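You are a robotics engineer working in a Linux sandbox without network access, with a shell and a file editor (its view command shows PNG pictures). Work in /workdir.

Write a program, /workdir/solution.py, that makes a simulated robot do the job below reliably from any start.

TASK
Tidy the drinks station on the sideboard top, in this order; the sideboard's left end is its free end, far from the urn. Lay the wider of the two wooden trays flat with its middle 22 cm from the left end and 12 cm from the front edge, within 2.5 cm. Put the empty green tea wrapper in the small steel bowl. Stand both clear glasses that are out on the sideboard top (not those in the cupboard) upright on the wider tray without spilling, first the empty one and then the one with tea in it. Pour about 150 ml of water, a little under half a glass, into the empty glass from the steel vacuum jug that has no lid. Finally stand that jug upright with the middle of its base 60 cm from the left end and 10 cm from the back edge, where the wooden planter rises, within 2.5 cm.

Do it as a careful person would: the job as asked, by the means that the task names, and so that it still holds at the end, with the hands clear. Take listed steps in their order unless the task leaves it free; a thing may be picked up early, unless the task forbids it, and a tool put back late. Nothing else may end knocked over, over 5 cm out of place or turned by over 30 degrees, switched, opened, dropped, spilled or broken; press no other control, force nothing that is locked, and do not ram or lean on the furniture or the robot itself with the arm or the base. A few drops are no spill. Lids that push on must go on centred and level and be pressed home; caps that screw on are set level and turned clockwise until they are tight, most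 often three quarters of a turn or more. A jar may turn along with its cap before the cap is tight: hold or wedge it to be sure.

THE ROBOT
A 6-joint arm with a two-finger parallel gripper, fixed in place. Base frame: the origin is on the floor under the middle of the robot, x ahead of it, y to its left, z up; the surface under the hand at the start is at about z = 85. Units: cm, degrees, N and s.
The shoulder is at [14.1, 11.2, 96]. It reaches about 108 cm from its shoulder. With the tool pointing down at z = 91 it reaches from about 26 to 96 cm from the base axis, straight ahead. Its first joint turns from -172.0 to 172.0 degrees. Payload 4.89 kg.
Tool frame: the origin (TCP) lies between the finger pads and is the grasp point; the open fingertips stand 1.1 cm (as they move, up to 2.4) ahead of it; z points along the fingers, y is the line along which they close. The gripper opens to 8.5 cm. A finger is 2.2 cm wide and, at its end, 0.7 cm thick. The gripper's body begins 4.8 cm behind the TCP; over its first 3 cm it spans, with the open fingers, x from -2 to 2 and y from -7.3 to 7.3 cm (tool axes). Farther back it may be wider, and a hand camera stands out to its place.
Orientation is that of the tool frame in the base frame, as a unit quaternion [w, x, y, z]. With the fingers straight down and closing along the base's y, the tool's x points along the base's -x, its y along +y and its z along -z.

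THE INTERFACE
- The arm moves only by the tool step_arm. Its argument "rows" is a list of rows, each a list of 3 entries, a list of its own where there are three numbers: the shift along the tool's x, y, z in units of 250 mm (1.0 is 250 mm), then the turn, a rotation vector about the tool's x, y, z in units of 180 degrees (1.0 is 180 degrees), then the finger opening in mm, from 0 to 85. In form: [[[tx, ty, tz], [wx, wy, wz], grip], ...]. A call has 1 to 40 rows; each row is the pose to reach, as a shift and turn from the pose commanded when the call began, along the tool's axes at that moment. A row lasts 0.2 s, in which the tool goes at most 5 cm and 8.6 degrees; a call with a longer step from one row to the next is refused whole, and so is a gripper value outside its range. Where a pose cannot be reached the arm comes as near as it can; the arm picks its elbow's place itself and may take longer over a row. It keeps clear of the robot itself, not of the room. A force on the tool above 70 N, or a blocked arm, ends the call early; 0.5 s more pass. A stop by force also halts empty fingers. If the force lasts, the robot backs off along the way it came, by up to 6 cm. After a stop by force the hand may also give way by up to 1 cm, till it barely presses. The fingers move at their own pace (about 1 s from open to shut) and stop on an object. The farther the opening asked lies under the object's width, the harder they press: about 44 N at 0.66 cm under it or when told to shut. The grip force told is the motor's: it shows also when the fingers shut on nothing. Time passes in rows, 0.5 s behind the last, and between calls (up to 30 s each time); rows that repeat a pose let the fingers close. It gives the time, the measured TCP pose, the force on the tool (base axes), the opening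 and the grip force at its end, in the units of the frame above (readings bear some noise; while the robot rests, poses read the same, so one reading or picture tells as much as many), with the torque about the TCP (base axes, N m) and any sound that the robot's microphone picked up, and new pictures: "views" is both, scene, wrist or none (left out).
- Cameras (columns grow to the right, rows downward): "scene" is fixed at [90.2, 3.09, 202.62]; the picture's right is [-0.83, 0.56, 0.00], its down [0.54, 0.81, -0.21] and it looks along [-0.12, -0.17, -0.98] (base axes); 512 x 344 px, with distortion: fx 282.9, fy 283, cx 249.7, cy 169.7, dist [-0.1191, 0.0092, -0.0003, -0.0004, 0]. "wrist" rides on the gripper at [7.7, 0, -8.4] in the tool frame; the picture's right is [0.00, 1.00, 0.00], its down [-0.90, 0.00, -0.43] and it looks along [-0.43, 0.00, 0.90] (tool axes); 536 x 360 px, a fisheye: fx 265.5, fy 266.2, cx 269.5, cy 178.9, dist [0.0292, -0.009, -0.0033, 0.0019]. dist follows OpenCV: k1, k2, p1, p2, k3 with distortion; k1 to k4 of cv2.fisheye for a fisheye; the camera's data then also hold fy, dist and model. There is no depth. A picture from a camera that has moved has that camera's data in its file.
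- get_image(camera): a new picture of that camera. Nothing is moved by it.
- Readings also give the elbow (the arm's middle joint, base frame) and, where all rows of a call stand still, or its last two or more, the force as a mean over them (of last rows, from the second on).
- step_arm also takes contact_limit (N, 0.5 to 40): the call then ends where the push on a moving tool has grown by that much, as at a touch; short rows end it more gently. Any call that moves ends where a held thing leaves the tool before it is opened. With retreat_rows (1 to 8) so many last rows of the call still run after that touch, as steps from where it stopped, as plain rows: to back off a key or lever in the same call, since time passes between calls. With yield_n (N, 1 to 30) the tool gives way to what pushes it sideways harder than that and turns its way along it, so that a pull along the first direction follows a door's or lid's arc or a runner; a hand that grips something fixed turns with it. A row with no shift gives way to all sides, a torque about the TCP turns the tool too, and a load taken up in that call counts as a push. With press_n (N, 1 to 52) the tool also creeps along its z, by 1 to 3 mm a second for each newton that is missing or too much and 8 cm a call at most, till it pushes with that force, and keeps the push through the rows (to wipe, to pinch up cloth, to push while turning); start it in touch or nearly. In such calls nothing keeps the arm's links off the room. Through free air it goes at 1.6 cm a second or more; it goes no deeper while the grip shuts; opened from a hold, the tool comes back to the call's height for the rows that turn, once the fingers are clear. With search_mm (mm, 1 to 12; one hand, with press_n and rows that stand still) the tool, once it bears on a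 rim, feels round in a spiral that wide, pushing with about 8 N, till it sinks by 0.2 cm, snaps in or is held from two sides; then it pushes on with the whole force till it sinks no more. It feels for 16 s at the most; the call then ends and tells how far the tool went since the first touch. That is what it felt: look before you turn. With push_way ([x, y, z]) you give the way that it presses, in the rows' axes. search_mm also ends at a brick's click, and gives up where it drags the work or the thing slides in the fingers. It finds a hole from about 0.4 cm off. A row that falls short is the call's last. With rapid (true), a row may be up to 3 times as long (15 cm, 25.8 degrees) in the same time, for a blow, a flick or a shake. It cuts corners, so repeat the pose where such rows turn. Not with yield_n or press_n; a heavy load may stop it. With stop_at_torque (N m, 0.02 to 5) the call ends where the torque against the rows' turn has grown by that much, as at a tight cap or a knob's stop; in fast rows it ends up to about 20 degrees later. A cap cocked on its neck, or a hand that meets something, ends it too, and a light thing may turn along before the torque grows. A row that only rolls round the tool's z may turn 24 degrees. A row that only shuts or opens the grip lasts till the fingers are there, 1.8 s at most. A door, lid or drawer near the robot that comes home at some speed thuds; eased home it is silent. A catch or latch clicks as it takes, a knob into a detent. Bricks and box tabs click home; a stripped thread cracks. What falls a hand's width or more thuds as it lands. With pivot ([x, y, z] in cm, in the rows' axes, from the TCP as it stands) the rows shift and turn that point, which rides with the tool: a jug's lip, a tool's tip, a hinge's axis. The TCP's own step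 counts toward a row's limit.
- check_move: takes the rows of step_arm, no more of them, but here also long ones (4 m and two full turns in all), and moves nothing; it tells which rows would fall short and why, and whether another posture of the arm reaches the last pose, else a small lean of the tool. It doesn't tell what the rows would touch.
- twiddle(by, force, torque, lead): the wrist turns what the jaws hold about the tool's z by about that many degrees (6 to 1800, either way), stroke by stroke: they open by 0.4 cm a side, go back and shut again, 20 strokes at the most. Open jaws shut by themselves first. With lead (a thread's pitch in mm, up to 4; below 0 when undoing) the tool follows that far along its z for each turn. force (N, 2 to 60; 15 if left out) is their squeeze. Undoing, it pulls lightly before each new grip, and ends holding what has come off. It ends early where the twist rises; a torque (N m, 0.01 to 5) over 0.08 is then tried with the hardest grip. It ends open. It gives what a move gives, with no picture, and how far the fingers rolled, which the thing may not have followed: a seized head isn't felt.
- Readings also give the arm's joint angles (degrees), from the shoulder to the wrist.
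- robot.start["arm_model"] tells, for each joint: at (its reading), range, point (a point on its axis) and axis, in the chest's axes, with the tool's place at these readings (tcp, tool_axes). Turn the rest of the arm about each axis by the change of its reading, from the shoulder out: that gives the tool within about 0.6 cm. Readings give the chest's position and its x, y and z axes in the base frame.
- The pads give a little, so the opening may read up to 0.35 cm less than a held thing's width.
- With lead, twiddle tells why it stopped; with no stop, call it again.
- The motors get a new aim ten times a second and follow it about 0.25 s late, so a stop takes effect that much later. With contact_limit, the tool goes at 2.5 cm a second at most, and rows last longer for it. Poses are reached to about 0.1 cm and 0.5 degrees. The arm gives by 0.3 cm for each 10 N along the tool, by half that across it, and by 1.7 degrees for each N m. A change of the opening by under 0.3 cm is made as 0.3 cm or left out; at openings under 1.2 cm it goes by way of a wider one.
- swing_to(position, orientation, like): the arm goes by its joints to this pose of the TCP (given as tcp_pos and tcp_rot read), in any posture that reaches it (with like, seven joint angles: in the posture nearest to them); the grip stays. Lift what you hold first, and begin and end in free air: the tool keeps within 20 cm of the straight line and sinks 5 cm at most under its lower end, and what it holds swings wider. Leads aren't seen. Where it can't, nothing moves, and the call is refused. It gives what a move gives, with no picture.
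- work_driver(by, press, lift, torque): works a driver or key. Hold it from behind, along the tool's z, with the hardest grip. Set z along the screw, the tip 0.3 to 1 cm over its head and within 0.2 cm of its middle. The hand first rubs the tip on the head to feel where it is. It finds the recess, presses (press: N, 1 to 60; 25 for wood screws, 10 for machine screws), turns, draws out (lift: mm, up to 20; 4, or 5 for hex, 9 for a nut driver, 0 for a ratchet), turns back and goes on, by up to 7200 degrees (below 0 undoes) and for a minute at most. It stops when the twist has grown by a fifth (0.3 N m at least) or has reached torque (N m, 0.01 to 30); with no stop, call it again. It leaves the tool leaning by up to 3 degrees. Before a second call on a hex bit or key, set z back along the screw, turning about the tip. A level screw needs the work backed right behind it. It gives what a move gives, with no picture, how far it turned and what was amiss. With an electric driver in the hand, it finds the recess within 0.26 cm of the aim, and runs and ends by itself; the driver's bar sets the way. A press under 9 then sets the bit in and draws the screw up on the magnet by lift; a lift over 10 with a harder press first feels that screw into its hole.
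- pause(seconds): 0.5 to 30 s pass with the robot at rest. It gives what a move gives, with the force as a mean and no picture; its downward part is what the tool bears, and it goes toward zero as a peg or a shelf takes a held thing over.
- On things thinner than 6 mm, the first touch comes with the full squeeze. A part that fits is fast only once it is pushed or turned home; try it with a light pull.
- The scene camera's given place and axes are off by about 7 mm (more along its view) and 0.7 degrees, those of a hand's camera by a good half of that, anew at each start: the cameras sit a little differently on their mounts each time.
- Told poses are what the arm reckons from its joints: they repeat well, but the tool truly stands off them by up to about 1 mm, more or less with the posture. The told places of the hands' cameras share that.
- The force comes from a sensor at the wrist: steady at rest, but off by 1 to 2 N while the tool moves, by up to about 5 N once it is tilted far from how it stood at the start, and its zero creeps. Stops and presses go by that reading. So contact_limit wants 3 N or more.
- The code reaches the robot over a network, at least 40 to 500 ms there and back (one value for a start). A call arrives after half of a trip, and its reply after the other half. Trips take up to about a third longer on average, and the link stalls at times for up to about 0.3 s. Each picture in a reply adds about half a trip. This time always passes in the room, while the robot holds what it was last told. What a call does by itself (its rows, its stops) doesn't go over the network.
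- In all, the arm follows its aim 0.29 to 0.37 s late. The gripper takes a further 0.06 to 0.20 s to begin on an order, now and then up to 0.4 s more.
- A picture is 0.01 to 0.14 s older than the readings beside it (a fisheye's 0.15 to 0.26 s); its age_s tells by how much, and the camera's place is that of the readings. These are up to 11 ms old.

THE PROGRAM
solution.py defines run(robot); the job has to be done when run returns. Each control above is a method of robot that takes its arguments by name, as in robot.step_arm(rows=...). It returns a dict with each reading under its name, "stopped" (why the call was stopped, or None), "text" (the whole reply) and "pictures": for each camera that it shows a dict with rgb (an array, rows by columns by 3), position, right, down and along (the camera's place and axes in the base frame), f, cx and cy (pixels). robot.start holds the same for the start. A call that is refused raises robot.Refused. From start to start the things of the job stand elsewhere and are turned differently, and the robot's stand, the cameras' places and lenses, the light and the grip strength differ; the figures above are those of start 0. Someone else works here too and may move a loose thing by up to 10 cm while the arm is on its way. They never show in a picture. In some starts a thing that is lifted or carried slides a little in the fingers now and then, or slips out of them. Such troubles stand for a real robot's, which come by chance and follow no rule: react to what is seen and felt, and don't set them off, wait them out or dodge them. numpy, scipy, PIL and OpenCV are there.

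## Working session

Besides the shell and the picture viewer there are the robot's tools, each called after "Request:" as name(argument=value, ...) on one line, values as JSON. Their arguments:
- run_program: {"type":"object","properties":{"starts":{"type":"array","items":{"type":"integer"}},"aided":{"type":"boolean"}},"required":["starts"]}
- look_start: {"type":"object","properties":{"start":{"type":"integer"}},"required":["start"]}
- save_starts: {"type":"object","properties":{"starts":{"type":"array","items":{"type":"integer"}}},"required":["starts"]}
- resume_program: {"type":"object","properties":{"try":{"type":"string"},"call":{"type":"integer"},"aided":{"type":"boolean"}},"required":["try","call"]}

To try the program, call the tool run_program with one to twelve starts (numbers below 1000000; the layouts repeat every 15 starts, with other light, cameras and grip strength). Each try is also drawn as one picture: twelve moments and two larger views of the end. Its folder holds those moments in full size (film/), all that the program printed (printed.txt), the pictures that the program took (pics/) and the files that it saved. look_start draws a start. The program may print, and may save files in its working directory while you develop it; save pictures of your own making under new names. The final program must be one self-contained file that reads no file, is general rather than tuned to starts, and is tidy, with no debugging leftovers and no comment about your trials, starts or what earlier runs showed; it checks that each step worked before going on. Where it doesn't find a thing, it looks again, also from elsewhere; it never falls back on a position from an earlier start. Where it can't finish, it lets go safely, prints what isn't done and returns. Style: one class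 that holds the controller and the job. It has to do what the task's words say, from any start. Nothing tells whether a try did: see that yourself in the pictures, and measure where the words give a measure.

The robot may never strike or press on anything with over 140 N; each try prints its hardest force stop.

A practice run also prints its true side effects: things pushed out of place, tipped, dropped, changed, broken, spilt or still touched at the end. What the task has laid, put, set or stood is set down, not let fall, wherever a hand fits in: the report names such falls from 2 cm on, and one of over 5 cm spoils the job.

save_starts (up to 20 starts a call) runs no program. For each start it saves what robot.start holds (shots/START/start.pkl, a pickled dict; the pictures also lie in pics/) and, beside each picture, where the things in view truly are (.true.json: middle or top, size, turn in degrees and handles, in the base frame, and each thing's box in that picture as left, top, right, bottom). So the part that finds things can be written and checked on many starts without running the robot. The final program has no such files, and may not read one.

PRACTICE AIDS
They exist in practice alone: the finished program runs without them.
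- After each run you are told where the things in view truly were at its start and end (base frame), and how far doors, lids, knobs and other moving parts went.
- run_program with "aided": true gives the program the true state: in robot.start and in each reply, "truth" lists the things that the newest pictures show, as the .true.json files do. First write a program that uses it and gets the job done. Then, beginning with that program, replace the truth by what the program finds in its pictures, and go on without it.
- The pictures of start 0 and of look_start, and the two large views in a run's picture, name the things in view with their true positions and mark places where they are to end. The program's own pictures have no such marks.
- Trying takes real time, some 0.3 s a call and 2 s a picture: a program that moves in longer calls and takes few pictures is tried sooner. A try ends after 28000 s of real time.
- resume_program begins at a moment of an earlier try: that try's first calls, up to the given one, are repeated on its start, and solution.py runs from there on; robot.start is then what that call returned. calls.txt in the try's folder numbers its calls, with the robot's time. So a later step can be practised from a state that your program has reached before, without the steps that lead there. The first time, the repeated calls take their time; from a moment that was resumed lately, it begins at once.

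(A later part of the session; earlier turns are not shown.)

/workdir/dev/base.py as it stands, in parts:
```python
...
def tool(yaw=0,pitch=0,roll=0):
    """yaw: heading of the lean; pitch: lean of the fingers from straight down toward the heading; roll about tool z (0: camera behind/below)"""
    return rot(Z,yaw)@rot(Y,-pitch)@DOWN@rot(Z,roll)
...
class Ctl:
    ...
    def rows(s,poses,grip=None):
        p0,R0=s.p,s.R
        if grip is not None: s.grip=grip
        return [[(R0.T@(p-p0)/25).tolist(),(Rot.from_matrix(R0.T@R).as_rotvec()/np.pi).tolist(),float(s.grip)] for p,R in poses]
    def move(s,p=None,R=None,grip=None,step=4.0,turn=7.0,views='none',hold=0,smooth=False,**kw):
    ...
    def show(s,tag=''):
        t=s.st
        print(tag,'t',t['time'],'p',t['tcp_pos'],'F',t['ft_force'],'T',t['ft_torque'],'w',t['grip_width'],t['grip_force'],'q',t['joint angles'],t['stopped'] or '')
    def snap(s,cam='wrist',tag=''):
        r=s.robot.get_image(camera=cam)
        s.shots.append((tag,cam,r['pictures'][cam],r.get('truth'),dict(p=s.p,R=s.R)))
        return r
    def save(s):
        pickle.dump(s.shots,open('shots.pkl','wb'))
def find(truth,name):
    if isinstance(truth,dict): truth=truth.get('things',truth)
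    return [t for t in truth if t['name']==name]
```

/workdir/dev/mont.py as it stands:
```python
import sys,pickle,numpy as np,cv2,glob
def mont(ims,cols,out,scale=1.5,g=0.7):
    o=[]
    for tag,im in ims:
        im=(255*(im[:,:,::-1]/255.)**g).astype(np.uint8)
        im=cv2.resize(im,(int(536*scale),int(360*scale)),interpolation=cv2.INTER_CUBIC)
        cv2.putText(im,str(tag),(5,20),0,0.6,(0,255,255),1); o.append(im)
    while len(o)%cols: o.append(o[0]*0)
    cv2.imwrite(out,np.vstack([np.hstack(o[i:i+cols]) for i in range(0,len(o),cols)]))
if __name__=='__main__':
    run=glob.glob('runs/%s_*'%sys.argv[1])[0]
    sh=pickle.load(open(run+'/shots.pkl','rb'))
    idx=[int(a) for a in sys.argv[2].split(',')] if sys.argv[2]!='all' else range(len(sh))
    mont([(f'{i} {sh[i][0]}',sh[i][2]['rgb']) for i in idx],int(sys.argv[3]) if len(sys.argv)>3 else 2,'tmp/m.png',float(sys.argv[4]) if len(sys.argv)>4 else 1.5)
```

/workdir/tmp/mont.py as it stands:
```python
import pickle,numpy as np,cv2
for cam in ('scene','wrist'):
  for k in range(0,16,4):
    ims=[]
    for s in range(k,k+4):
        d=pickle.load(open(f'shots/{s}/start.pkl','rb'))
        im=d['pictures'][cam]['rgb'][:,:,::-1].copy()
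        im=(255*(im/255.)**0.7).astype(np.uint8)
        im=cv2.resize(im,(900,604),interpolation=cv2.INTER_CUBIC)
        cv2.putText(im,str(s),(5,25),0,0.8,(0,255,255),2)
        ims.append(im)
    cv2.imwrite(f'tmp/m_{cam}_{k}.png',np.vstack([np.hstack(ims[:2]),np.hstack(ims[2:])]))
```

View /workdir/tmp/m.png

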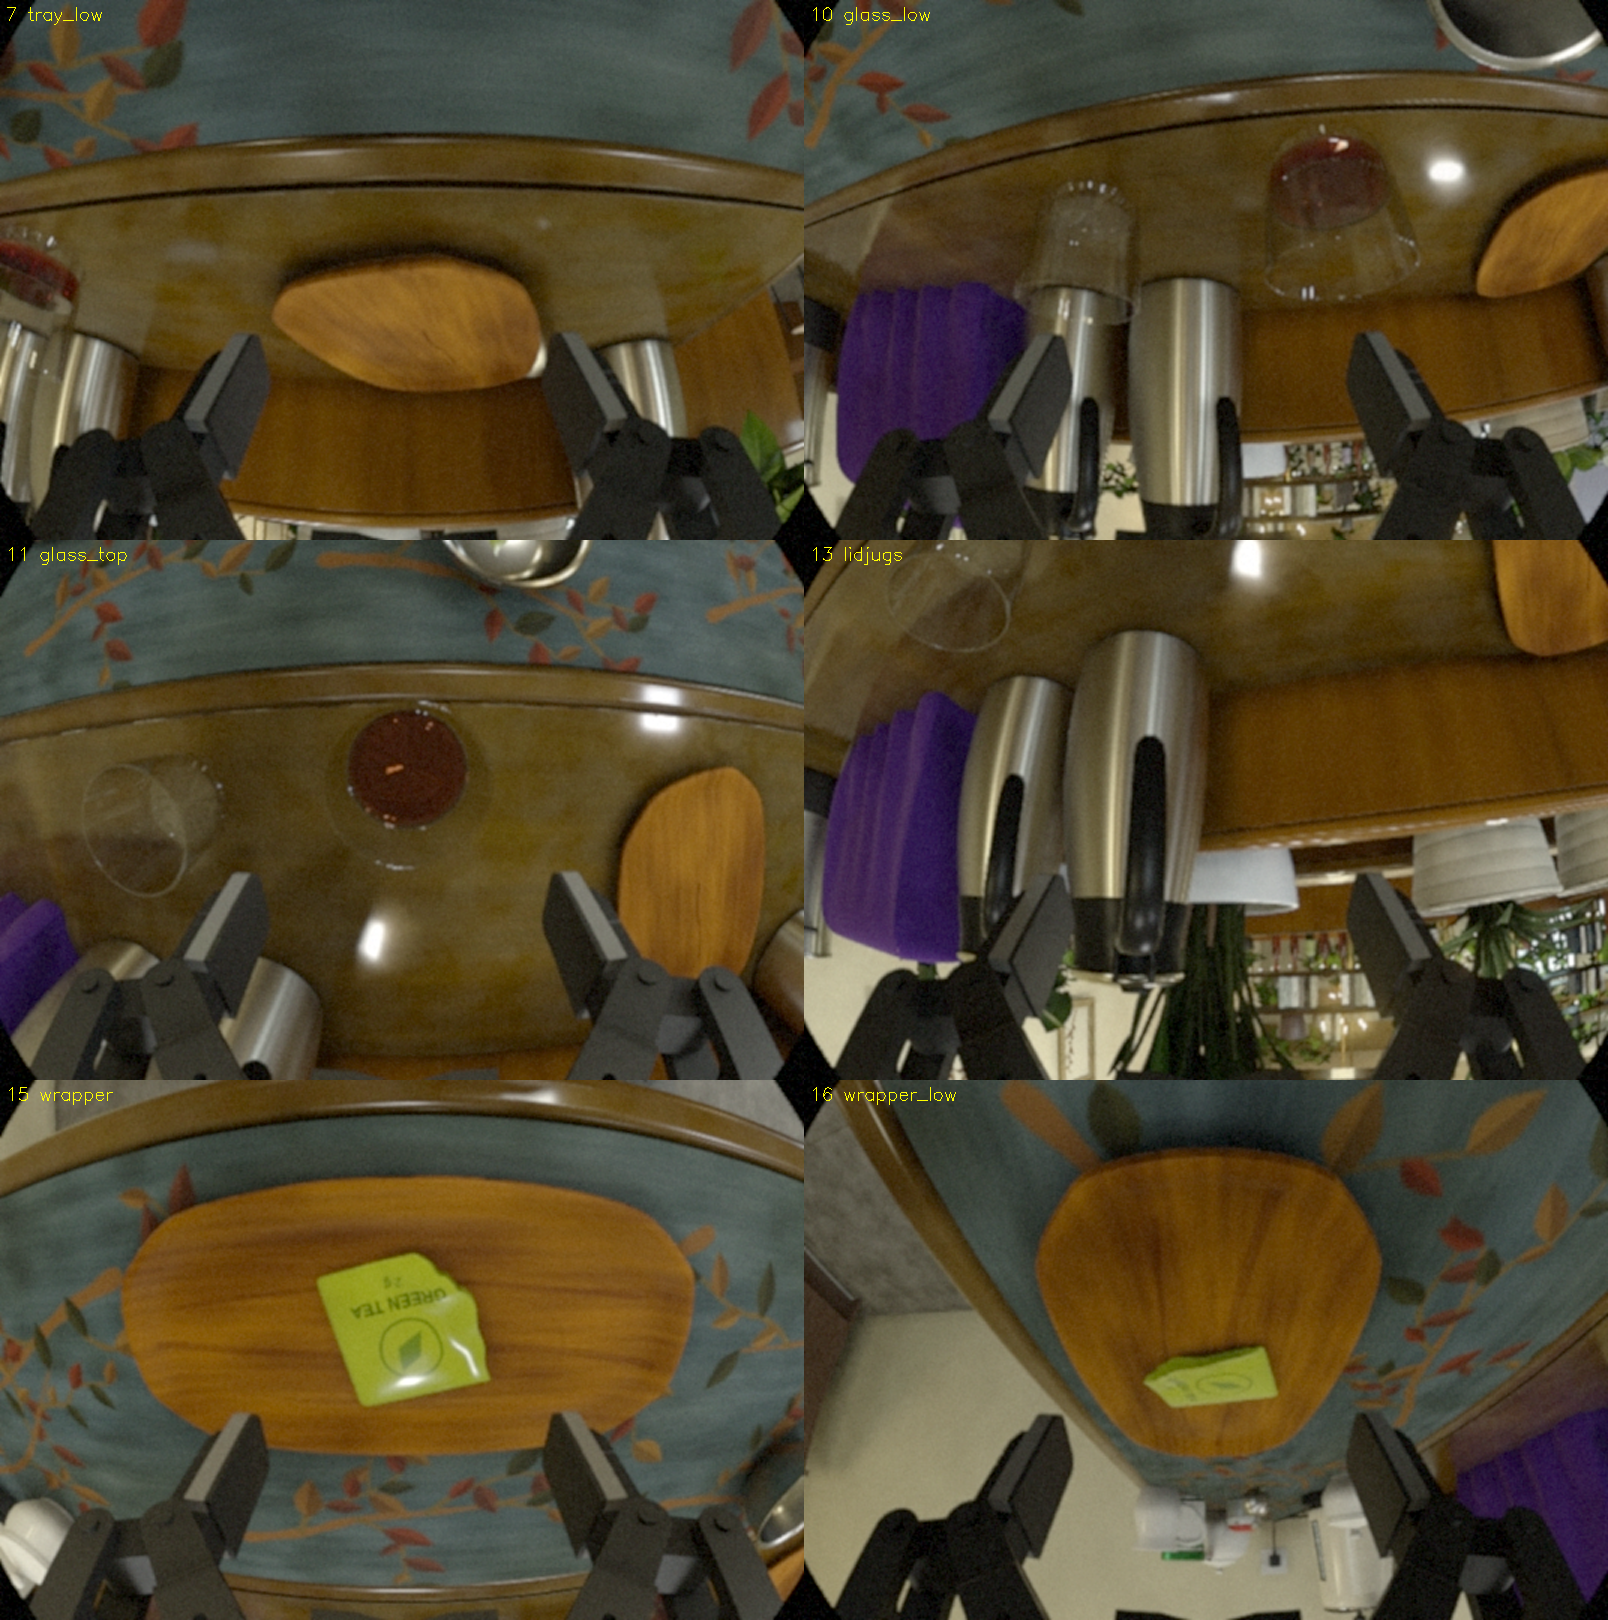

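```bash
cd /workdir && cat > dev/cam.py <<'E'
def project(cam,P):
    P=np.asarray(P,float); d=P-cam['position']
    x,y,z=d@cam['right'],d@cam['down'],d@cam['along']; k=cam['dist']
    if cam['model']=='fisheye':
        r=np.hypot(x,y)+1e-9; t=np.arctan2(r,z); t2=t*t
        s=t*(1+t2*(k[0]+t2*(k[1]+t2*(k[2]+t2*k[3]))))/r; u,v=x*s,y*s
    else:
        x,y=x/z,y/z; r2=x*x+y*y; s=1+r2*(k[0]+r2*(k[1]+r2*k[4]))
        u=x*s+2*k[2]*x*y+k[3]*(r2+2*x*x); v=y*s+k[2]*(r2+2*y*y)+2*k[3]*x*y
    return np.stack([cam['f']*u+cam['cx'],cam['fy']*v+cam['cy']],-1)
def rays(cam,uv):
    uv=np.asarray(uv,float).reshape(-1,1,2); K=np.array([[cam['f'],0,cam['cx']],[0,cam['fy'],cam['cy']],[0,0,1]])
    if cam['model']=='fisheye':
        x=(uv[:,0,0]-cam['cx'])/cam['f']; y=(uv[:,0,1]-cam['cy'])/cam['fy']; td=np.hypot(x,y)+1e-9; t=td.copy(); k=cam['dist']
        for _ in range(8):
            t2=t*t; t=td/(1+t2*(k[0]+t2*(k[1]+t2*(k[2]+t2*k[3]))))
        n=np.c_[x/td*np.sin(t),y/td*np.sin(t),np.cos(t)]
    else:
        n=cv2.undistortPoints(uv,K,np.array(cam['dist']))[:,0]; n=np.c_[n,np.ones(len(n))]
    d=n@np.array([cam['right'],cam['down'],cam['along']]); return d/np.linalg.norm(d,axis=1,keepdims=True)
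def onplane(cam,uv,z):
    d=rays(cam,uv); return cam['position']+d*((z-cam['position'][2])/d[:,2])[:,None]
def circle(c,r,z,n=60):
    a=np.linspace(0,2*np.pi,n,endpoint=False); return np.c_[c[0]+r*np.cos(a),c[1]+r*np.sin(a),np.full(n,z)]
def plane_view(cam,O,U,V,w,h,ppc):
    """picture resampled on a plane: O top-left, U,V unit directions"""
    j,i=np.meshgrid(np.arange(int(w*ppc)),np.arange(int(h*ppc)))
    P=np.array(O)+j[...,None]/ppc*np.array(U)+i[...,None]/ppc*np.array(V)
    uv=project(cam,P).astype(np.float32)
    return cv2.remap(cam['rgb'],uv[...,0],uv[...,1],cv2.INTER_CUBIC)
E
cat > tmp/geo.py <<'E'
exec(open('dev/base.py').read()); exec(open('dev/cam.py').read())
sh=pickle.load(open('runs/003_start1/shots.pkl','rb'))
def grid(im,ppc,x0,z0):
    im=(255*(im[:,:,::-1]/255.)**0.6).astype(np.uint8).copy()
    for k in range(-30,60):
        for kk in range(0,40):
            u=int((k-x0)*ppc); v=int((z0-kk)*ppc)
            cv2.circle(im,(u,v),2 if (k%5==0 and kk%5==0) else 0,(0,255,255) if k or kk else (0,0,255),-1)
    return im
# jug: plane through the handle
d=np.array([np.cos(np.radians(167)),np.sin(np.radians(167)),0])
for name,c in (('a',np.array([97,27.7,85])),):
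    c=c-d*2.45
    print(c)
    ims=[grid(plane_view(sh[6][2],c-12*d+32*Z,d,-Z,28,34,25),25,-12,32)]
    cam=sh[1][2]; v=c-cam['position']; v[2]=0; v/=np.linalg.norm(v); u=np.cross(v,Z)
    ims.append(grid(plane_view(cam,c-9*u+32*Z,u,-Z,18,34,25),25,-9,32))
    g=[]
    for cc in ([75,-24,85],[77.6,-42.3,85]):
        cc=np.array(cc); cam=sh[10][2]; v=cc-cam['position']; v[2]=0; v/=np.linalg.norm(v); u=np.cross(v,Z)
        g.append(grid(plane_view(cam,cc-7*u+13*Z,u,-Z,14,17,25),25,-7,13))
    ims.append(np.vstack(g))
cv2.imwrite('tmp/m.png',np.hstack(ims))
E
python3 tmp/geo.py
cat > dev/probe.py <<'E'
def run(robot):
    c=Ctl(robot); T=robot.start['truth']
    def probe(x,y,R,z0=91):
        c.move([x,y,z0],R,grip=0)
        c.move([x,y,86],R,step=0.3,contact_limit=4)
        t=c.st; print('probe',round(x,2),round(y,2),'z',t['tcp_pos'],'F',t['ft_force'])
        c.move([x,y,z0],R)
    c.move([55,4,110],tool(),grip=0)
    for x in (33,34,38,60,65,66.5,68,69.5,71): probe(x,4,tool(),90)
    cen=np.array([89.7,4.6]); a=np.radians(17); u=np.array([np.cos(a),np.sin(a)]); v=np.array([u[1],-u[0]])
    for s in (0,5,6.5,7.5,8.5,9.5,10.5,11.5):
        p=cen+s*v; probe(p[0],p[1],tool(17))
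    print(c.st['text'])
E
cat dev/base.py dev/probe.py > solution.py
```

```text
[99.39 27.15 85.  ]
```

View /workdir/tmp/m.png

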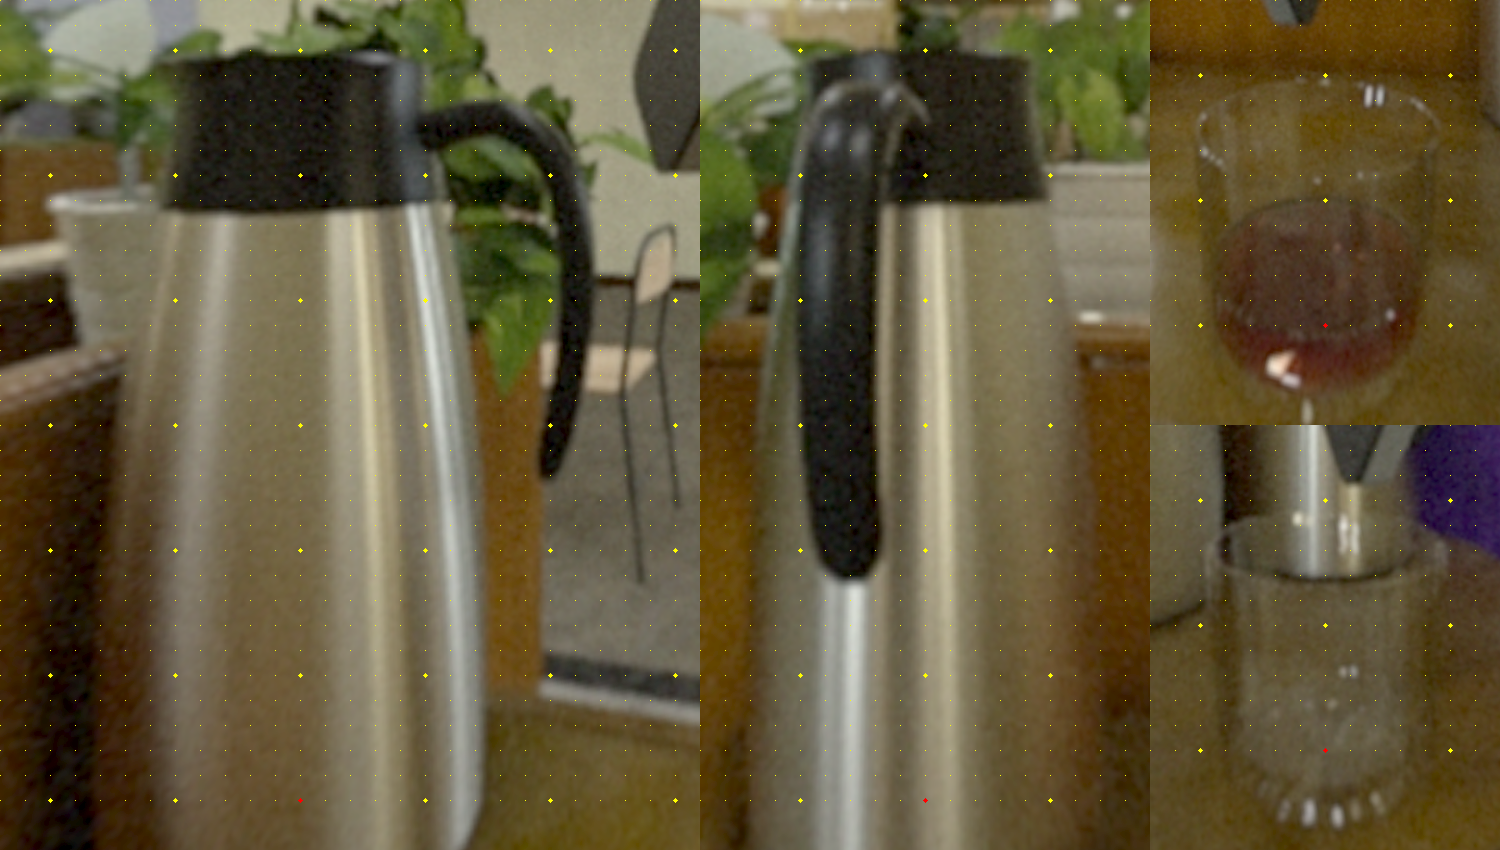

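Request:
run_program(starts=[1], aided=true)

```text
start 1: the program ran to its end; ended at 112 s after 52 calls; force stops 0; side effects: none; picture: runs/004_start1/film.png
truly, at the start (base frame, cm): wide wooden tray middle [89.7, 4.6, 85.9], turned -163.0 degrees; sideboard top top [68.9, -62.5, 85.0], turned -90.0 degrees; empty tea wrapper middle [43.7, -50.3, 86.1], its own corners [[40.6, -49.0, 86.1], [41.4, -54.1, 86.0], [48.3, -52.4, 86.0], [46.6, -45.9, 86.2]], 100% lying open; steel bowl middle [57.9, -16.9, 87.6], turned -12.0 degrees; glass middle [77.6, -42.3, 89.3], turned -82.0 degrees; glass middle [75.0, -24.0, 89.3], turned -90.0 degrees; open vacuum jug middle [97.0, 27.7, 99.9], turned 167.0 degrees; jug row's left end top [98.0, -24.5, 85.0], turned -90.0 degrees; narrow wooden tray middle [44.0, -50.0, 85.9], turned -90.0 degrees; torn wrapper scrap middle [57.8, -16.9, 85.5], its own corners [[57.5, -18.1, 85.6], [59.5, -17.3, 85.4], [58.3, -16.6, 85.5], [56.5, -15.6, 85.5]], 100% lying open
truly, at the end (base frame, cm): wide wooden tray middle [89.6, 4.7, 85.9], turned -163.0 degrees; sideboard top top [68.9, -62.5, 85.0], turned -90.0 degrees; empty tea wrapper middle [43.7, -50.3, 86.1], its own corners [[40.6, -49.0, 86.1], [41.4, -54.1, 86.0], [48.3, -52.4, 86.0], [46.6, -45.9, 86.2]], 100% lying open; steel bowl middle [57.9, -16.9, 87.6], turned -12.0 degrees; glass middle [77.6, -42.3, 89.3], turned -82.0 degrees; glass middle [75.0, -24.0, 89.3], turned -90.0 degrees; open vacuum jug middle [97.0, 27.7, 99.9], turned 167.0 degrees; jug row's left end top [98.0, -24.5, 85.0], turned -90.0 degrees; spiky pot plant middle [118.7, -4.8, 117.9], turned -90.0 degrees; vacuum tea jug middle [97.4, -37.9, 100.3],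 turned 143.0 degrees; young pot plant middle [119.3, 17.2, 107.7], turned -90.0 degrees; tea jug lid middle [99.2, -39.3, 115.0], turned to -0.0 degrees (shut 0.0, open 78.0); tall pot plant middle [113.5, -43.6, 123.6], turned -90.0 degrees
truly, parts that move: tea jug lid turns from 0 (shut) to 78 (open) degrees: -0 at the start, -0 to -0 on the way, -0 at the end
ow lies on the row's line, as far along as the tool got
probe 69.5 4 z [69.49, 3.98, 87.29] F [0.3, 0.4, 0.5]
  stopped: stopped in row 12: the force on the tool changed by as much as was asked; the commanded pose now lies on the row's line, as far along as the tool got
probe 71 4 z [71.05, 4.03, 87.28] F [0.4, 0.3, 0.6]
  stopped: stopped in row 13: the force on the tool changed by as much as was asked; the commanded pose now lies on the row's line, as far along as the tool got
probe 89.7 4.6 z [89.66, 4.67, 88.05] F [0.2, -0.1, 1.0]
  stopped: stopped in row 12: the force on the tool changed by as much as was asked; the commanded pose now lies on the row's line, as far along as the tool got
probe 91.16 -0.18 z [91.16, -0.19, 88.06] F [0.3, 0.2, 1.3]
  stopped: stopped in row 12: the force on the tool changed by as much as was asked; the commanded pose now lies on the row's line, as far along as the tool got
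probe 91.6 -1.62 z [91.61, -1.65, 88.03] F [0.6, 1.0, 1.5]
  stopped: stopped in row 11: the force on the tool changed by as much as was asked; the commanded pose now lies on the row's line, as far along as the tool got
probe 91.89 -2.57 z [91.91, -2.51, 88.52] F [0.7, 0.7, 1.0]
  stopped: stopped in row 9: the force on the tool changed by as much as was asked; the commanded pose now lies on the row's line, as far along as the tool got
probe 92.19 -3.53 z [92.22, -3.56, 89.04] F [0.1, 0.1, 1.6]
  stopped: stopped in row 9: the force on the tool changed by as much as was asked; the commanded pose now lies on the row's line, as far along as the tool got
probe 92.48 -4.48 z [92.44, -4.5, 89.05] F [0.6, 0.2, 1.2]
  stopped: stopped in row 15: the force on the tool changed by as much as was asked; the commanded pose now lies on the row's line, as far along as the tool got
probe 92.77 -5.44 z [92.74, -5.46, 87.26] F [0.7, 0.3, 1.7]
  stopped: stopped in row 15: the force on the tool changed by as much as was asked; the commanded pose now lies on the row's line, as far along as the tool got
probe 93.06 -6.4 z [93.11, -6.36, 87.25] F [0.4, 0.2, 1.3]
time: 111.6
tcp_pos: [92.98, -6.37, 90.97]
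tcp_rot: [0.002, -0.146, 0.989, -0.001]
ft_force: [-0.2, 0.6, 0.1]
ft_torque: [-0.1, -0.04, 0.0]
grip_width: 0.0
grip_force: 21.0
joint angles: [-13.0, 60.3, 0.0, 32.4, 93.0, 90.0, -29.8]
elbow: [42.09, -7.71, 117.0]
joints allow a turn about the tool's z of: [200.0, -140.0]
chest position: [0.0, 0.01, 96.0]
chest axes: [[1.0, 0.0, 0.0], [0.0, 1.0, 0.0], [0.0, 0.0, 1.0]]
```

```bash
cd /workdir && grep probe runs/004_start1/printed.txt; head -20 runs/004_start1/calls.txt | cut -c1-200; python3 dev/mont.py 003 8,18,20,12 2 1.3
```

```text
probe 33 4 z [32.97, 3.9, 87.33] F [0.3, -0.1, 1.5]
probe 34 4 z [34.07, 3.96, 87.33] F [0.1, 0.6, 0.7]
probe 38 4 z [37.96, 4.04, 87.31] F [0.8, 0.0, 0.7]
probe 60 4 z [59.99, 4.0, 87.31] F [0.3, 0.3, 1.0]
probe 65 4 z [65.07, 3.94, 87.29] F [0.0, 0.2, 0.9]
probe 66.5 4 z [66.54, 3.99, 87.29] F [0.2, 0.6, 0.9]
probe 68 4 z [68.01, 3.99, 87.28] F [0.0, 0.2, 0.6]
probe 69.5 4 z [69.49, 3.98, 87.29] F [0.3, 0.4, 0.5]
probe 71 4 z [71.05, 4.03, 87.28] F [0.4, 0.3, 0.6]
probe 89.7 4.6 z [89.66, 4.67, 88.05] F [0.2, -0.1, 1.0]
probe 91.16 -0.18 z [91.16, -0.19, 88.06] F [0.3, 0.2, 1.3]
probe 91.6 -1.62 z [91.61, -1.65, 88.03] F [0.6, 1.0, 1.5]
probe 91.89 -2.57 z [91.91, -2.51, 88.52] F [0.7, 0.7, 1.0]
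probe 92.19 -3.53 z [92.22, -3.56, 89.04] F [0.1, 0.1, 1.6]
probe 92.48 -4.48 z [92.44, -4.5, 89.05] F [0.6, 0.2, 1.2]
probe 92.77 -5.44 z [92.74, -5.46, 87.26] F [0.7, 0.3, 1.7]
probe 93.06 -6.4 z [93.11, -6.36, 87.25] F [0.4, 0.2, 1.3]
1 3.1 s step_arm
2 5.9 s step_arm
3 9.3 s step_arm
4 10.7 s step_arm
5 12.0 s step_arm
6 15.4 s step_arm
7 16.8 s step_arm
8 18.4 s step_arm
9 21.8 s step_arm
10 23.2 s step_arm
11 25.6 s step_arm
12 28.9 s step_arm
13 30.3 s step_arm
14 31.9 s step_arm
15 35.3 s step_arm
16 36.7 s step_arm
17 38.0 s step_arm
18 41.5 s step_arm
19 42.9 s step_arm
20 44.2 s step_arm
```

View /workdir/tmp/m.png

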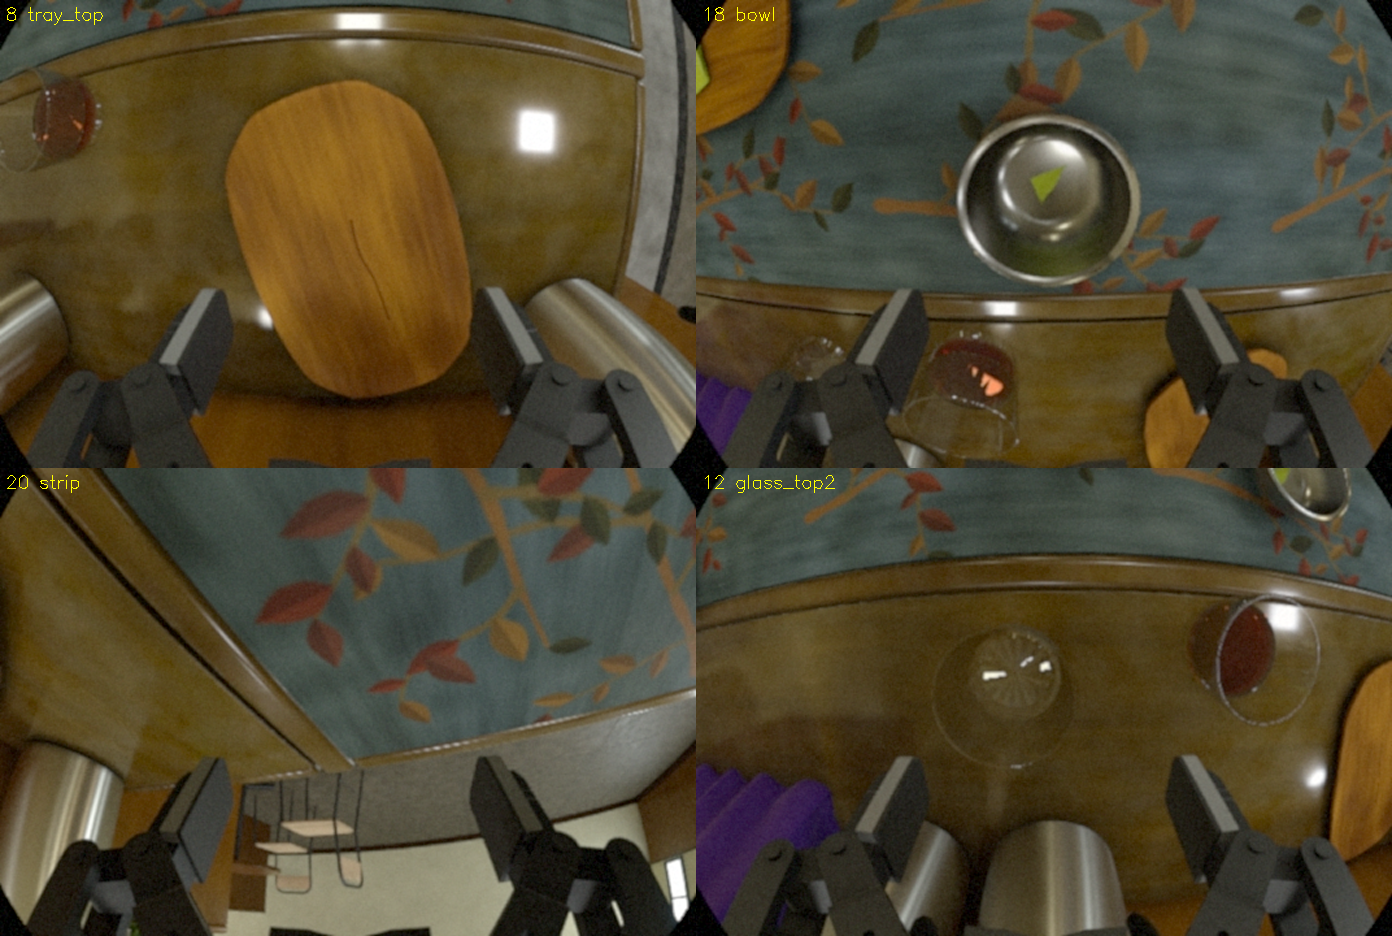

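```bash
cd /workdir && cat >> dev/base.py <<'E'
def tip(w):
    return 1.1+1.25*(np.sqrt(5.71**2-(w/2-0.49)**2)-4.3)/1.39
def unit(deg): return np.array([np.cos(np.radians(deg)),np.sin(np.radians(deg)),0.])
E
cat > dev/e1.py <<'E'
def run(robot):
    c=Ctl(robot); T=robot.start['truth']
    top=np.array(find(T,'sideboard top')[0]['top']); front=top[0]-37.2; left=top[1]+98.2
    t=find(T,'wide wooden tray')[0]; cen=np.array(t['centre']); yaw=t['yaw']+180
    c.move([65,0,112],tool())
    # fingers along the tray's width
    c.move([cen[0],cen[1],92],tool(yaw-0),grip=85)
    c.move([cen[0],cen[1],86],step=0.4,contact_limit=4); c.show('touch')
    p0=c.p; goal=np.array([front+12,left-22,p0[2]])
    c.st=robot.step_arm(rows=c.rows([(c.p,c.R)]*4),views='none',press_n=10); c.show('press')
    p0=c.p; goal[2]=p0[2]
    n=30
    poses=[(p0+(goal-p0)*k/n,tool(yaw+(90-yaw)*k/n)) for k in range(1,n+1)]
    c.st=robot.step_arm(rows=c.rows(poses),views='none',press_n=10); c.show('drag')
    print(c.st['text'])
    c.move(c.p+[0,0,15]); r=c.snap('wrist','tray'); print(find(r['truth'],'wide wooden tray'))
    w=find(T,'empty tea wrapper')[0]; cw=np.array(w['corners']); cen=cw.mean(0)
    c.move([cen[0],cen[1],100],tool(12))
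    c.move([cen[0],cen[1],90]); c.snap('wrist','over')
    c.move([cen[0],cen[1],86],step=0.4,contact_limit=4); c.show('touch')
    z0=c.p[2]-tip(8.5)
    for g in (70,60,55,50,40,25,10,0):
        c.move([cen[0],cen[1],z0+tip(g/10)+0.03],grip=g,hold=3); c.show(f'g{g}'); r=c.snap('wrist',f'g{g}'); print(find(r['truth'],'empty tea wrapper'))
    c.move(c.p+[0,0,10]); r=c.snap('wrist','lift'); print(find(r['truth'],'empty tea wrapper'))
    b=np.array(find(T,'steel bowl')[0]['centre'])
    c.move([b[0],b[1],c.p[2]]); c.move([b[0],b[1],89]); c.show('in'); c.snap('wrist','in')
    c.move(grip=50,hold=4); c.snap('wrist','open'); c.move(c.p+[0,0,10]); r=c.snap('wrist','out'); print(find(r['truth'],'empty tea wrapper'))
    c.save()
E
cat dev/base.py dev/e1.py > solution.py
```

```text
(no output)
```

Request:
run_program(starts=[1], aided=true)

```text
start 1: the program ran to its end; ended at 73 s after 36 calls; force stops 0; side effects: none; picture: runs/005_start1/film.png
truly, at the start (base frame, cm): wide wooden tray middle [89.7, 4.6, 85.9], turned -163.0 degrees; sideboard top top [68.9, -62.5, 85.0], turned -90.0 degrees; empty tea wrapper middle [43.7, -50.3, 86.1], its own corners [[40.6, -49.0, 86.1], [41.4, -54.1, 86.0], [48.3, -52.4, 86.0], [46.6, -45.9, 86.2]], 100% lying open; steel bowl middle [57.9, -16.9, 87.6], turned -12.0 degrees; glass middle [77.6, -42.3, 89.3], turned -82.0 degrees; glass middle [75.0, -24.0, 89.3], turned -90.0 degrees; open vacuum jug middle [97.0, 27.7, 99.9], turned 167.0 degrees; jug row's left end top [98.0, -24.5, 85.0], turned -90.0 degrees; narrow wooden tray middle [44.0, -50.0, 85.9], turned -90.0 degrees; torn wrapper scrap middle [57.8, -16.9, 85.5], its own corners [[57.5, -18.1, 85.6], [59.5, -17.3, 85.4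], [58.3, -16.6, 85.5], [56.5, -15.6, 85.5]], 100% lying open
truly, at the end (base frame, cm): wide wooden tray middle [47.2, 16.7, 85.9], turned -101.0 degrees; sideboard top top [68.9, -62.5, 85.0], turned -90.0 degrees; empty tea wrapper middle [57.4, -16.1, 86.3], its own corners [[55.4, -15.8, 85.6], [55.0, -18.6, 85.7], [59.4, -18.0, 87.5], [59.0, -15.1, 85.4]], 52% lying open; steel bowl middle [57.9, -16.9, 87.6], turned -12.0 degrees; glass middle [77.6, -42.3, 89.3], turned -82.0 degrees; glass middle [75.0, -24.0, 89.3], turned -90.0 degrees; open vacuum jug middle [97.0, 27.7, 99.9], turned 167.0 degrees; jug row's left end top [98.0, -24.5, 85.0], turned -90.0 degrees; torn wrapper scrap middle [58.1, -17.4, 85.5], its own corners [[57.8, -18.6, 85.6], [59.8, -18.0, 85.4], [58.6, -17.2, 85.5], [56.9, -16.1, 85.5]], 100% lying open; narrow wooden tray middle [44.0, -50.1, 85.9], turned -90.0 degrees
me': 'empty tea wrapper', 'centre': [44.1, -50.3, 87.3], 'corners': [[48.1, -52.3, 85.8], [46.8, -47.8, 87.5], [42.1, -48.6, 89.3], [41.1, -52.1, 85.8]], 'top_z': 89.3, 'own_corners': [[41.9, -49.3, 87.9], [41.1, -52.1, 85.8], [48.1, -52.3, 85.8], [45.6, -47.6, 88.4]], 'lies_open': 0.64}]
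g25 t 50.9 p [44.21, -50.28, 88.09] F [0.8, 1.1, 5.3] T [0.06, 0.03, -0.01] w 2.16 1.1 q [-65.0, 26.7, 0.0, 96.8, 123.4, 90.0, -77.0] 
[{'name': 'empty tea wrapper', 'centre': [44.0, -50.5, 87.5], 'corners': [[46.7, -48.3, 87.7], [41.9, -49.2, 88.8], [41.0, -51.8, 85.8], [47.5, -52.3, 85.8]], 'top_z': 89.5, 'own_corners': [[41.9, -49.7, 88.1], [41.0, -51.8, 85.8], [47.5, -52.3, 85.8], [45.4, -48.2, 88.4]], 'lies_open': 0.49}]
  stopped: stopped in row 4: the held thing left the tool; the commanded pose is now the measured one
g10 t 54.5 p [44.22, -50.49, 88.1] F [0.0, 0.1, 0.7] T [-0.01, -0.04, 0.0] w 1.04 0.0 q [-65.0, 26.9, 0.0, 96.5, 123.3, 90.1, -77.0] stopped in row 4: the held thing left the tool; the commanded pose is now the measured one
[{'name': 'empty tea wrapper', 'centre': [43.9, -50.5, 87.6], 'corners': [[47.2, -49.3, 87.9], [42.0, -49.3, 88.6], [41.0, -51.6, 85.9], [46.7, -52.3, 86.0]], 'top_z': 89.5, 'own_corners': [[41.8, -50.0, 88.2], [41.0, -51.6, 85.9], [46.7, -52.3, 86.0], [45.4, -48.7, 87.6]], 'lies_open': 0.35}]
g0 t 57.1 p [44.22, -50.38, 88.11] F [-0.1, -0.1, -0.4] T [0.03, -0.04, 0.0] w 0.15 27.2 q [-65.0, 26.8, 0.0, 96.6, 123.3, 90.1, -77.0] 
[{'name': 'empty tea wrapper', 'centre': [43.9, -50.5, 87.7], 'corners': [[47.2, -49.5, 87.9], [41.8, -49.8, 88.6], [41.1, -51.6, 85.9], [46.7, -51.6, 87.1]], 'top_z': 89.5, 'own_corners': [[41.9, -50.2, 88.1], [41.1, -51.6, 85.9], [45.9, -52.1, 86.1], [45.3, -49.1, 87.7]], 'lies_open': 0.3}]
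[{'name': 'empty tea wrapper', 'centre': [43.9, -50.4, 97.6], 'corners': [[47.2, -49.4, 97.9], [41.8, -49.7, 98.6], [41.1, -51.5, 95.9], [46.7, -51.5, 97.1]], 'top_z': 99.5, 'own_corners': [[41.9, -50.1, 98.1], [41.1, -51.5, 95.9], [45.9, -52.0, 96.0], [45.3, -49.0, 97.6]], 'lies_open': 0.29}]
in t 65.6 p [57.92, -16.89, 89.02] F [-0.2, 0.2, 0.0] T [-0.01, -0.05, 0.01] w 0.15 26.8 q [-32.2, 16.0, 0.0, 111.1, 127.0, 90.1, -44.2] 
[{'name': 'empty tea wrapper', 'centre': [57.4, -16.1, 86.3], 'corners': [[60.0, -17.4, 86.9], [60.6, -14.9, 86.5], [55.3, -14.9, 86.0], [55.0, -18.6, 85.7]], 'top_z': 87.8, 'own_corners': [[55.4, -15.8, 85.6], [55.0, -18.6, 85.7], [59.4, -18.0, 87.5], [59.0, -15.1, 85.4]], 'lies_open': 0.52}]
```

```bash
cd /workdir && grep -v "^\[{" runs/005_start1/printed.txt | cut -c1-220 | head -40; python3 dev/mont.py 005 0,1,4,6,10,13 3 1.0
```

```text
  stopped: stopped in row 15: the force on the tool changed by as much as was asked; the commanded pose now lies on the row's line, as far along as the tool got
touch t 11.1 p [89.63, 4.57, 86.75] F [0.6, -0.1, 1.1] T [0.0, 0.06, 0.02] w 8.52 0.3 q [-6.0, 54.6, 0.0, 49.8, 104.5, 90.1, -23.0] stopped in row 15: the force on the tool changed by as much as was asked; the commanded 
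press t 13.0 p [89.63, 4.59, 86.73] F [-1.8, 0.7, 10.8] T [-0.02, 0.14, 0.02] w 8.57 0.5 q [-6.0, 54.6, 0.0, 49.8, 104.6, 90.0, -23.1] 
drag t 20.1 p [44.0, 13.68, 86.69] F [5.9, -1.0, 8.5] T [0.05, -0.23, -0.1] w 8.69 1.9 q [0.5, 0.1, 0.0, 134.9, 135.8, 90.1, -89.2] 
time: 20.1
tcp_pos: [44.0, 13.68, 86.69]
tcp_rot: [0.005, -0.705, 0.709, -0.006]
ft_force: [5.9, -1.0, 8.5]
ft_torque: [0.05, -0.23, -0.1]
grip_width: 8.69
grip_force: 1.9
joint angles: [0.5, 0.1, 0.0, 134.9, 135.8, 90.1, -89.2]
elbow: [6.11, 0.69, 138.5]
joints allow a turn about the tool's z of: [260.0, -80.0]
chest position: [0.0, 0.01, 96.0]
chest axes: [[1.0, 0.0, 0.0], [0.0, 1.0, 0.0001], [0.0, -0.0001, 1.0]]
  stopped: stopped in row 11: the force on the tool changed by as much as was asked; the commanded pose now lies on the row's line, as far along as the tool got
touch t 34.0 p [44.25, -50.34, 86.78] F [0.4, 0.3, 1.1] T [-0.05, 0.02, 0.02] w 8.52 0.3 q [-64.9, 27.8, 0.0, 97.5, 125.2, 90.2, -77.4] stopped in row 11: the force on the tool changed by as much as was asked; the comman
g70 t 35.9 p [44.23, -50.29, 87.3] F [0.0, 0.3, 0.4] T [0.0, -0.03, -0.01] w 7.04 0.2 q [-65.0, 27.3, 0.0, 97.2, 124.4, 90.1, -76.9] 
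g60 t 39.3 p [44.25, -50.38, 87.55] F [0.1, -0.1, 1.1] T [-0.06, -0.03, 0.02] w 6.04 0.3 q [-65.0, 27.2, 0.0, 96.9, 124.0, 90.1, -77.0] 
g55 t 42.0 p [44.15, -50.35, 87.68] F [0.1, 0.4, 0.3] T [-0.04, 0.02, 0.01] w 5.53 0.0 q [-65.1, 27.0, 0.0, 97.0, 123.9, 90.1, -77.0] 
g50 t 44.7 p [44.2, -50.36, 87.82] F [-1.4, 1.1, 3.3] T [-0.06, 0.08, 0.02] w 4.73 0.6 q [-65.0, 27.0, 0.0, 96.9, 123.7, 90.1, -77.0] 
g40 t 47.6 p [44.29, -50.34, 87.97] F [-1.1, 1.4, 3.7] T [-0.02, 0.01, 0.02] w 3.76 0.6 q [-64.9, 26.9, 0.0, 96.7, 123.5, 90.1, -76.9] 
g25 t 50.9 p [44.21, -50.28, 88.09] F [0.8, 1.1, 5.3] T [0.06, 0.03, -0.01] w 2.16 1.1 q [-65.0, 26.7, 0.0, 96.8, 123.4, 90.0, -77.0] 
  stopped: stopped in row 4: the held thing left the tool; the commanded pose is now the measured one
g10 t 54.5 p [44.22, -50.49, 88.1] F [0.0, 0.1, 0.7] T [-0.01, -0.04, 0.0] w 1.04 0.0 q [-65.0, 26.9, 0.0, 96.5, 123.3, 90.1, -77.0] stopped in row 4: the held thing left the tool; the commanded pose is now the measured 
g0 t 57.1 p [44.22, -50.38, 88.11] F [-0.1, -0.1, -0.4] T [0.03, -0.04, 0.0] w 0.15 27.2 q [-65.0, 26.8, 0.0, 96.6, 123.3, 90.1, -77.0] 
in t 65.6 p [57.92, -16.89, 89.02] F [-0.2, 0.2, 0.0] T [-0.01, -0.05, 0.01] w 0.15 26.8 q [-32.2, 16.0, 0.0, 111.1, 127.0, 90.1, -44.2] 
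```

View /workdir/tmp/m.png

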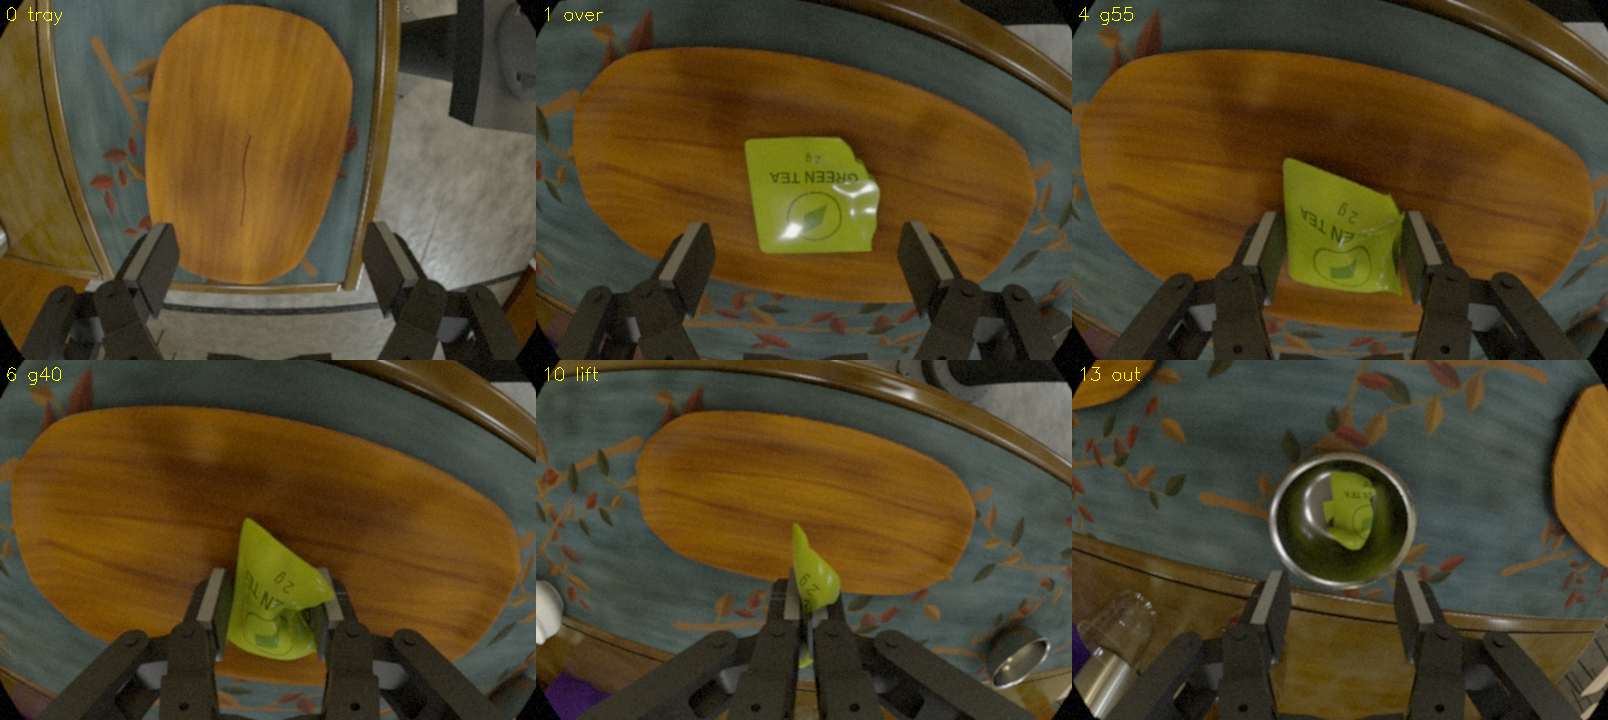

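```bash
cd /workdir && cat > dev/e2.py <<'E'
def run(robot):
    c=Ctl(robot); T=robot.start['truth']
    def jug(tag):
        r=c.snap('scene',tag); j=find(r['truth'],'open vacuum jug')[0]; print(tag,j); return j
    def rest(tag,s=1.0):
        c.st=robot.pause(seconds=s); c.show(tag)
    c.move([60,10,115],tool())
    for pitch,dz,deep in ((80,0,0),(45,3,0.3),(20,3.5,0)):
        j=jug('before'); h=np.array(j['handles'][0])+[0,0,dz]; yaw=j['yaw']-180
        R=tool(yaw,pitch); h=h+R[:,2]*deep
        if dz: h=h+unit(yaw)*0.6
        c.move(h-R[:,2]*12,R,grip=60); c.snap('wrist','pre')
        c.move(h,R,step=2,contact_limit=10); rest('at'); rest('at',2); rest('at',2)
        c.move(grip=0,hold=6); rest('shut'); c.snap('wrist','shut')
        for k in range(4):
            c.move(c.p+[0,0,1],step=0.5); rest('lift'); jug('lift')
        c.snap('wrist','lifted'); rest('hang',3); rest('hang',3); jug('hang')
        c.move(h,R,step=0.5); rest('down'); c.move(grip=60,hold=6); c.move(h-R[:,2]*12,R)
    jug('end')
    c.save()
E
cat dev/base.py dev/e2.py > solution.py
```

```text
(no output)
```

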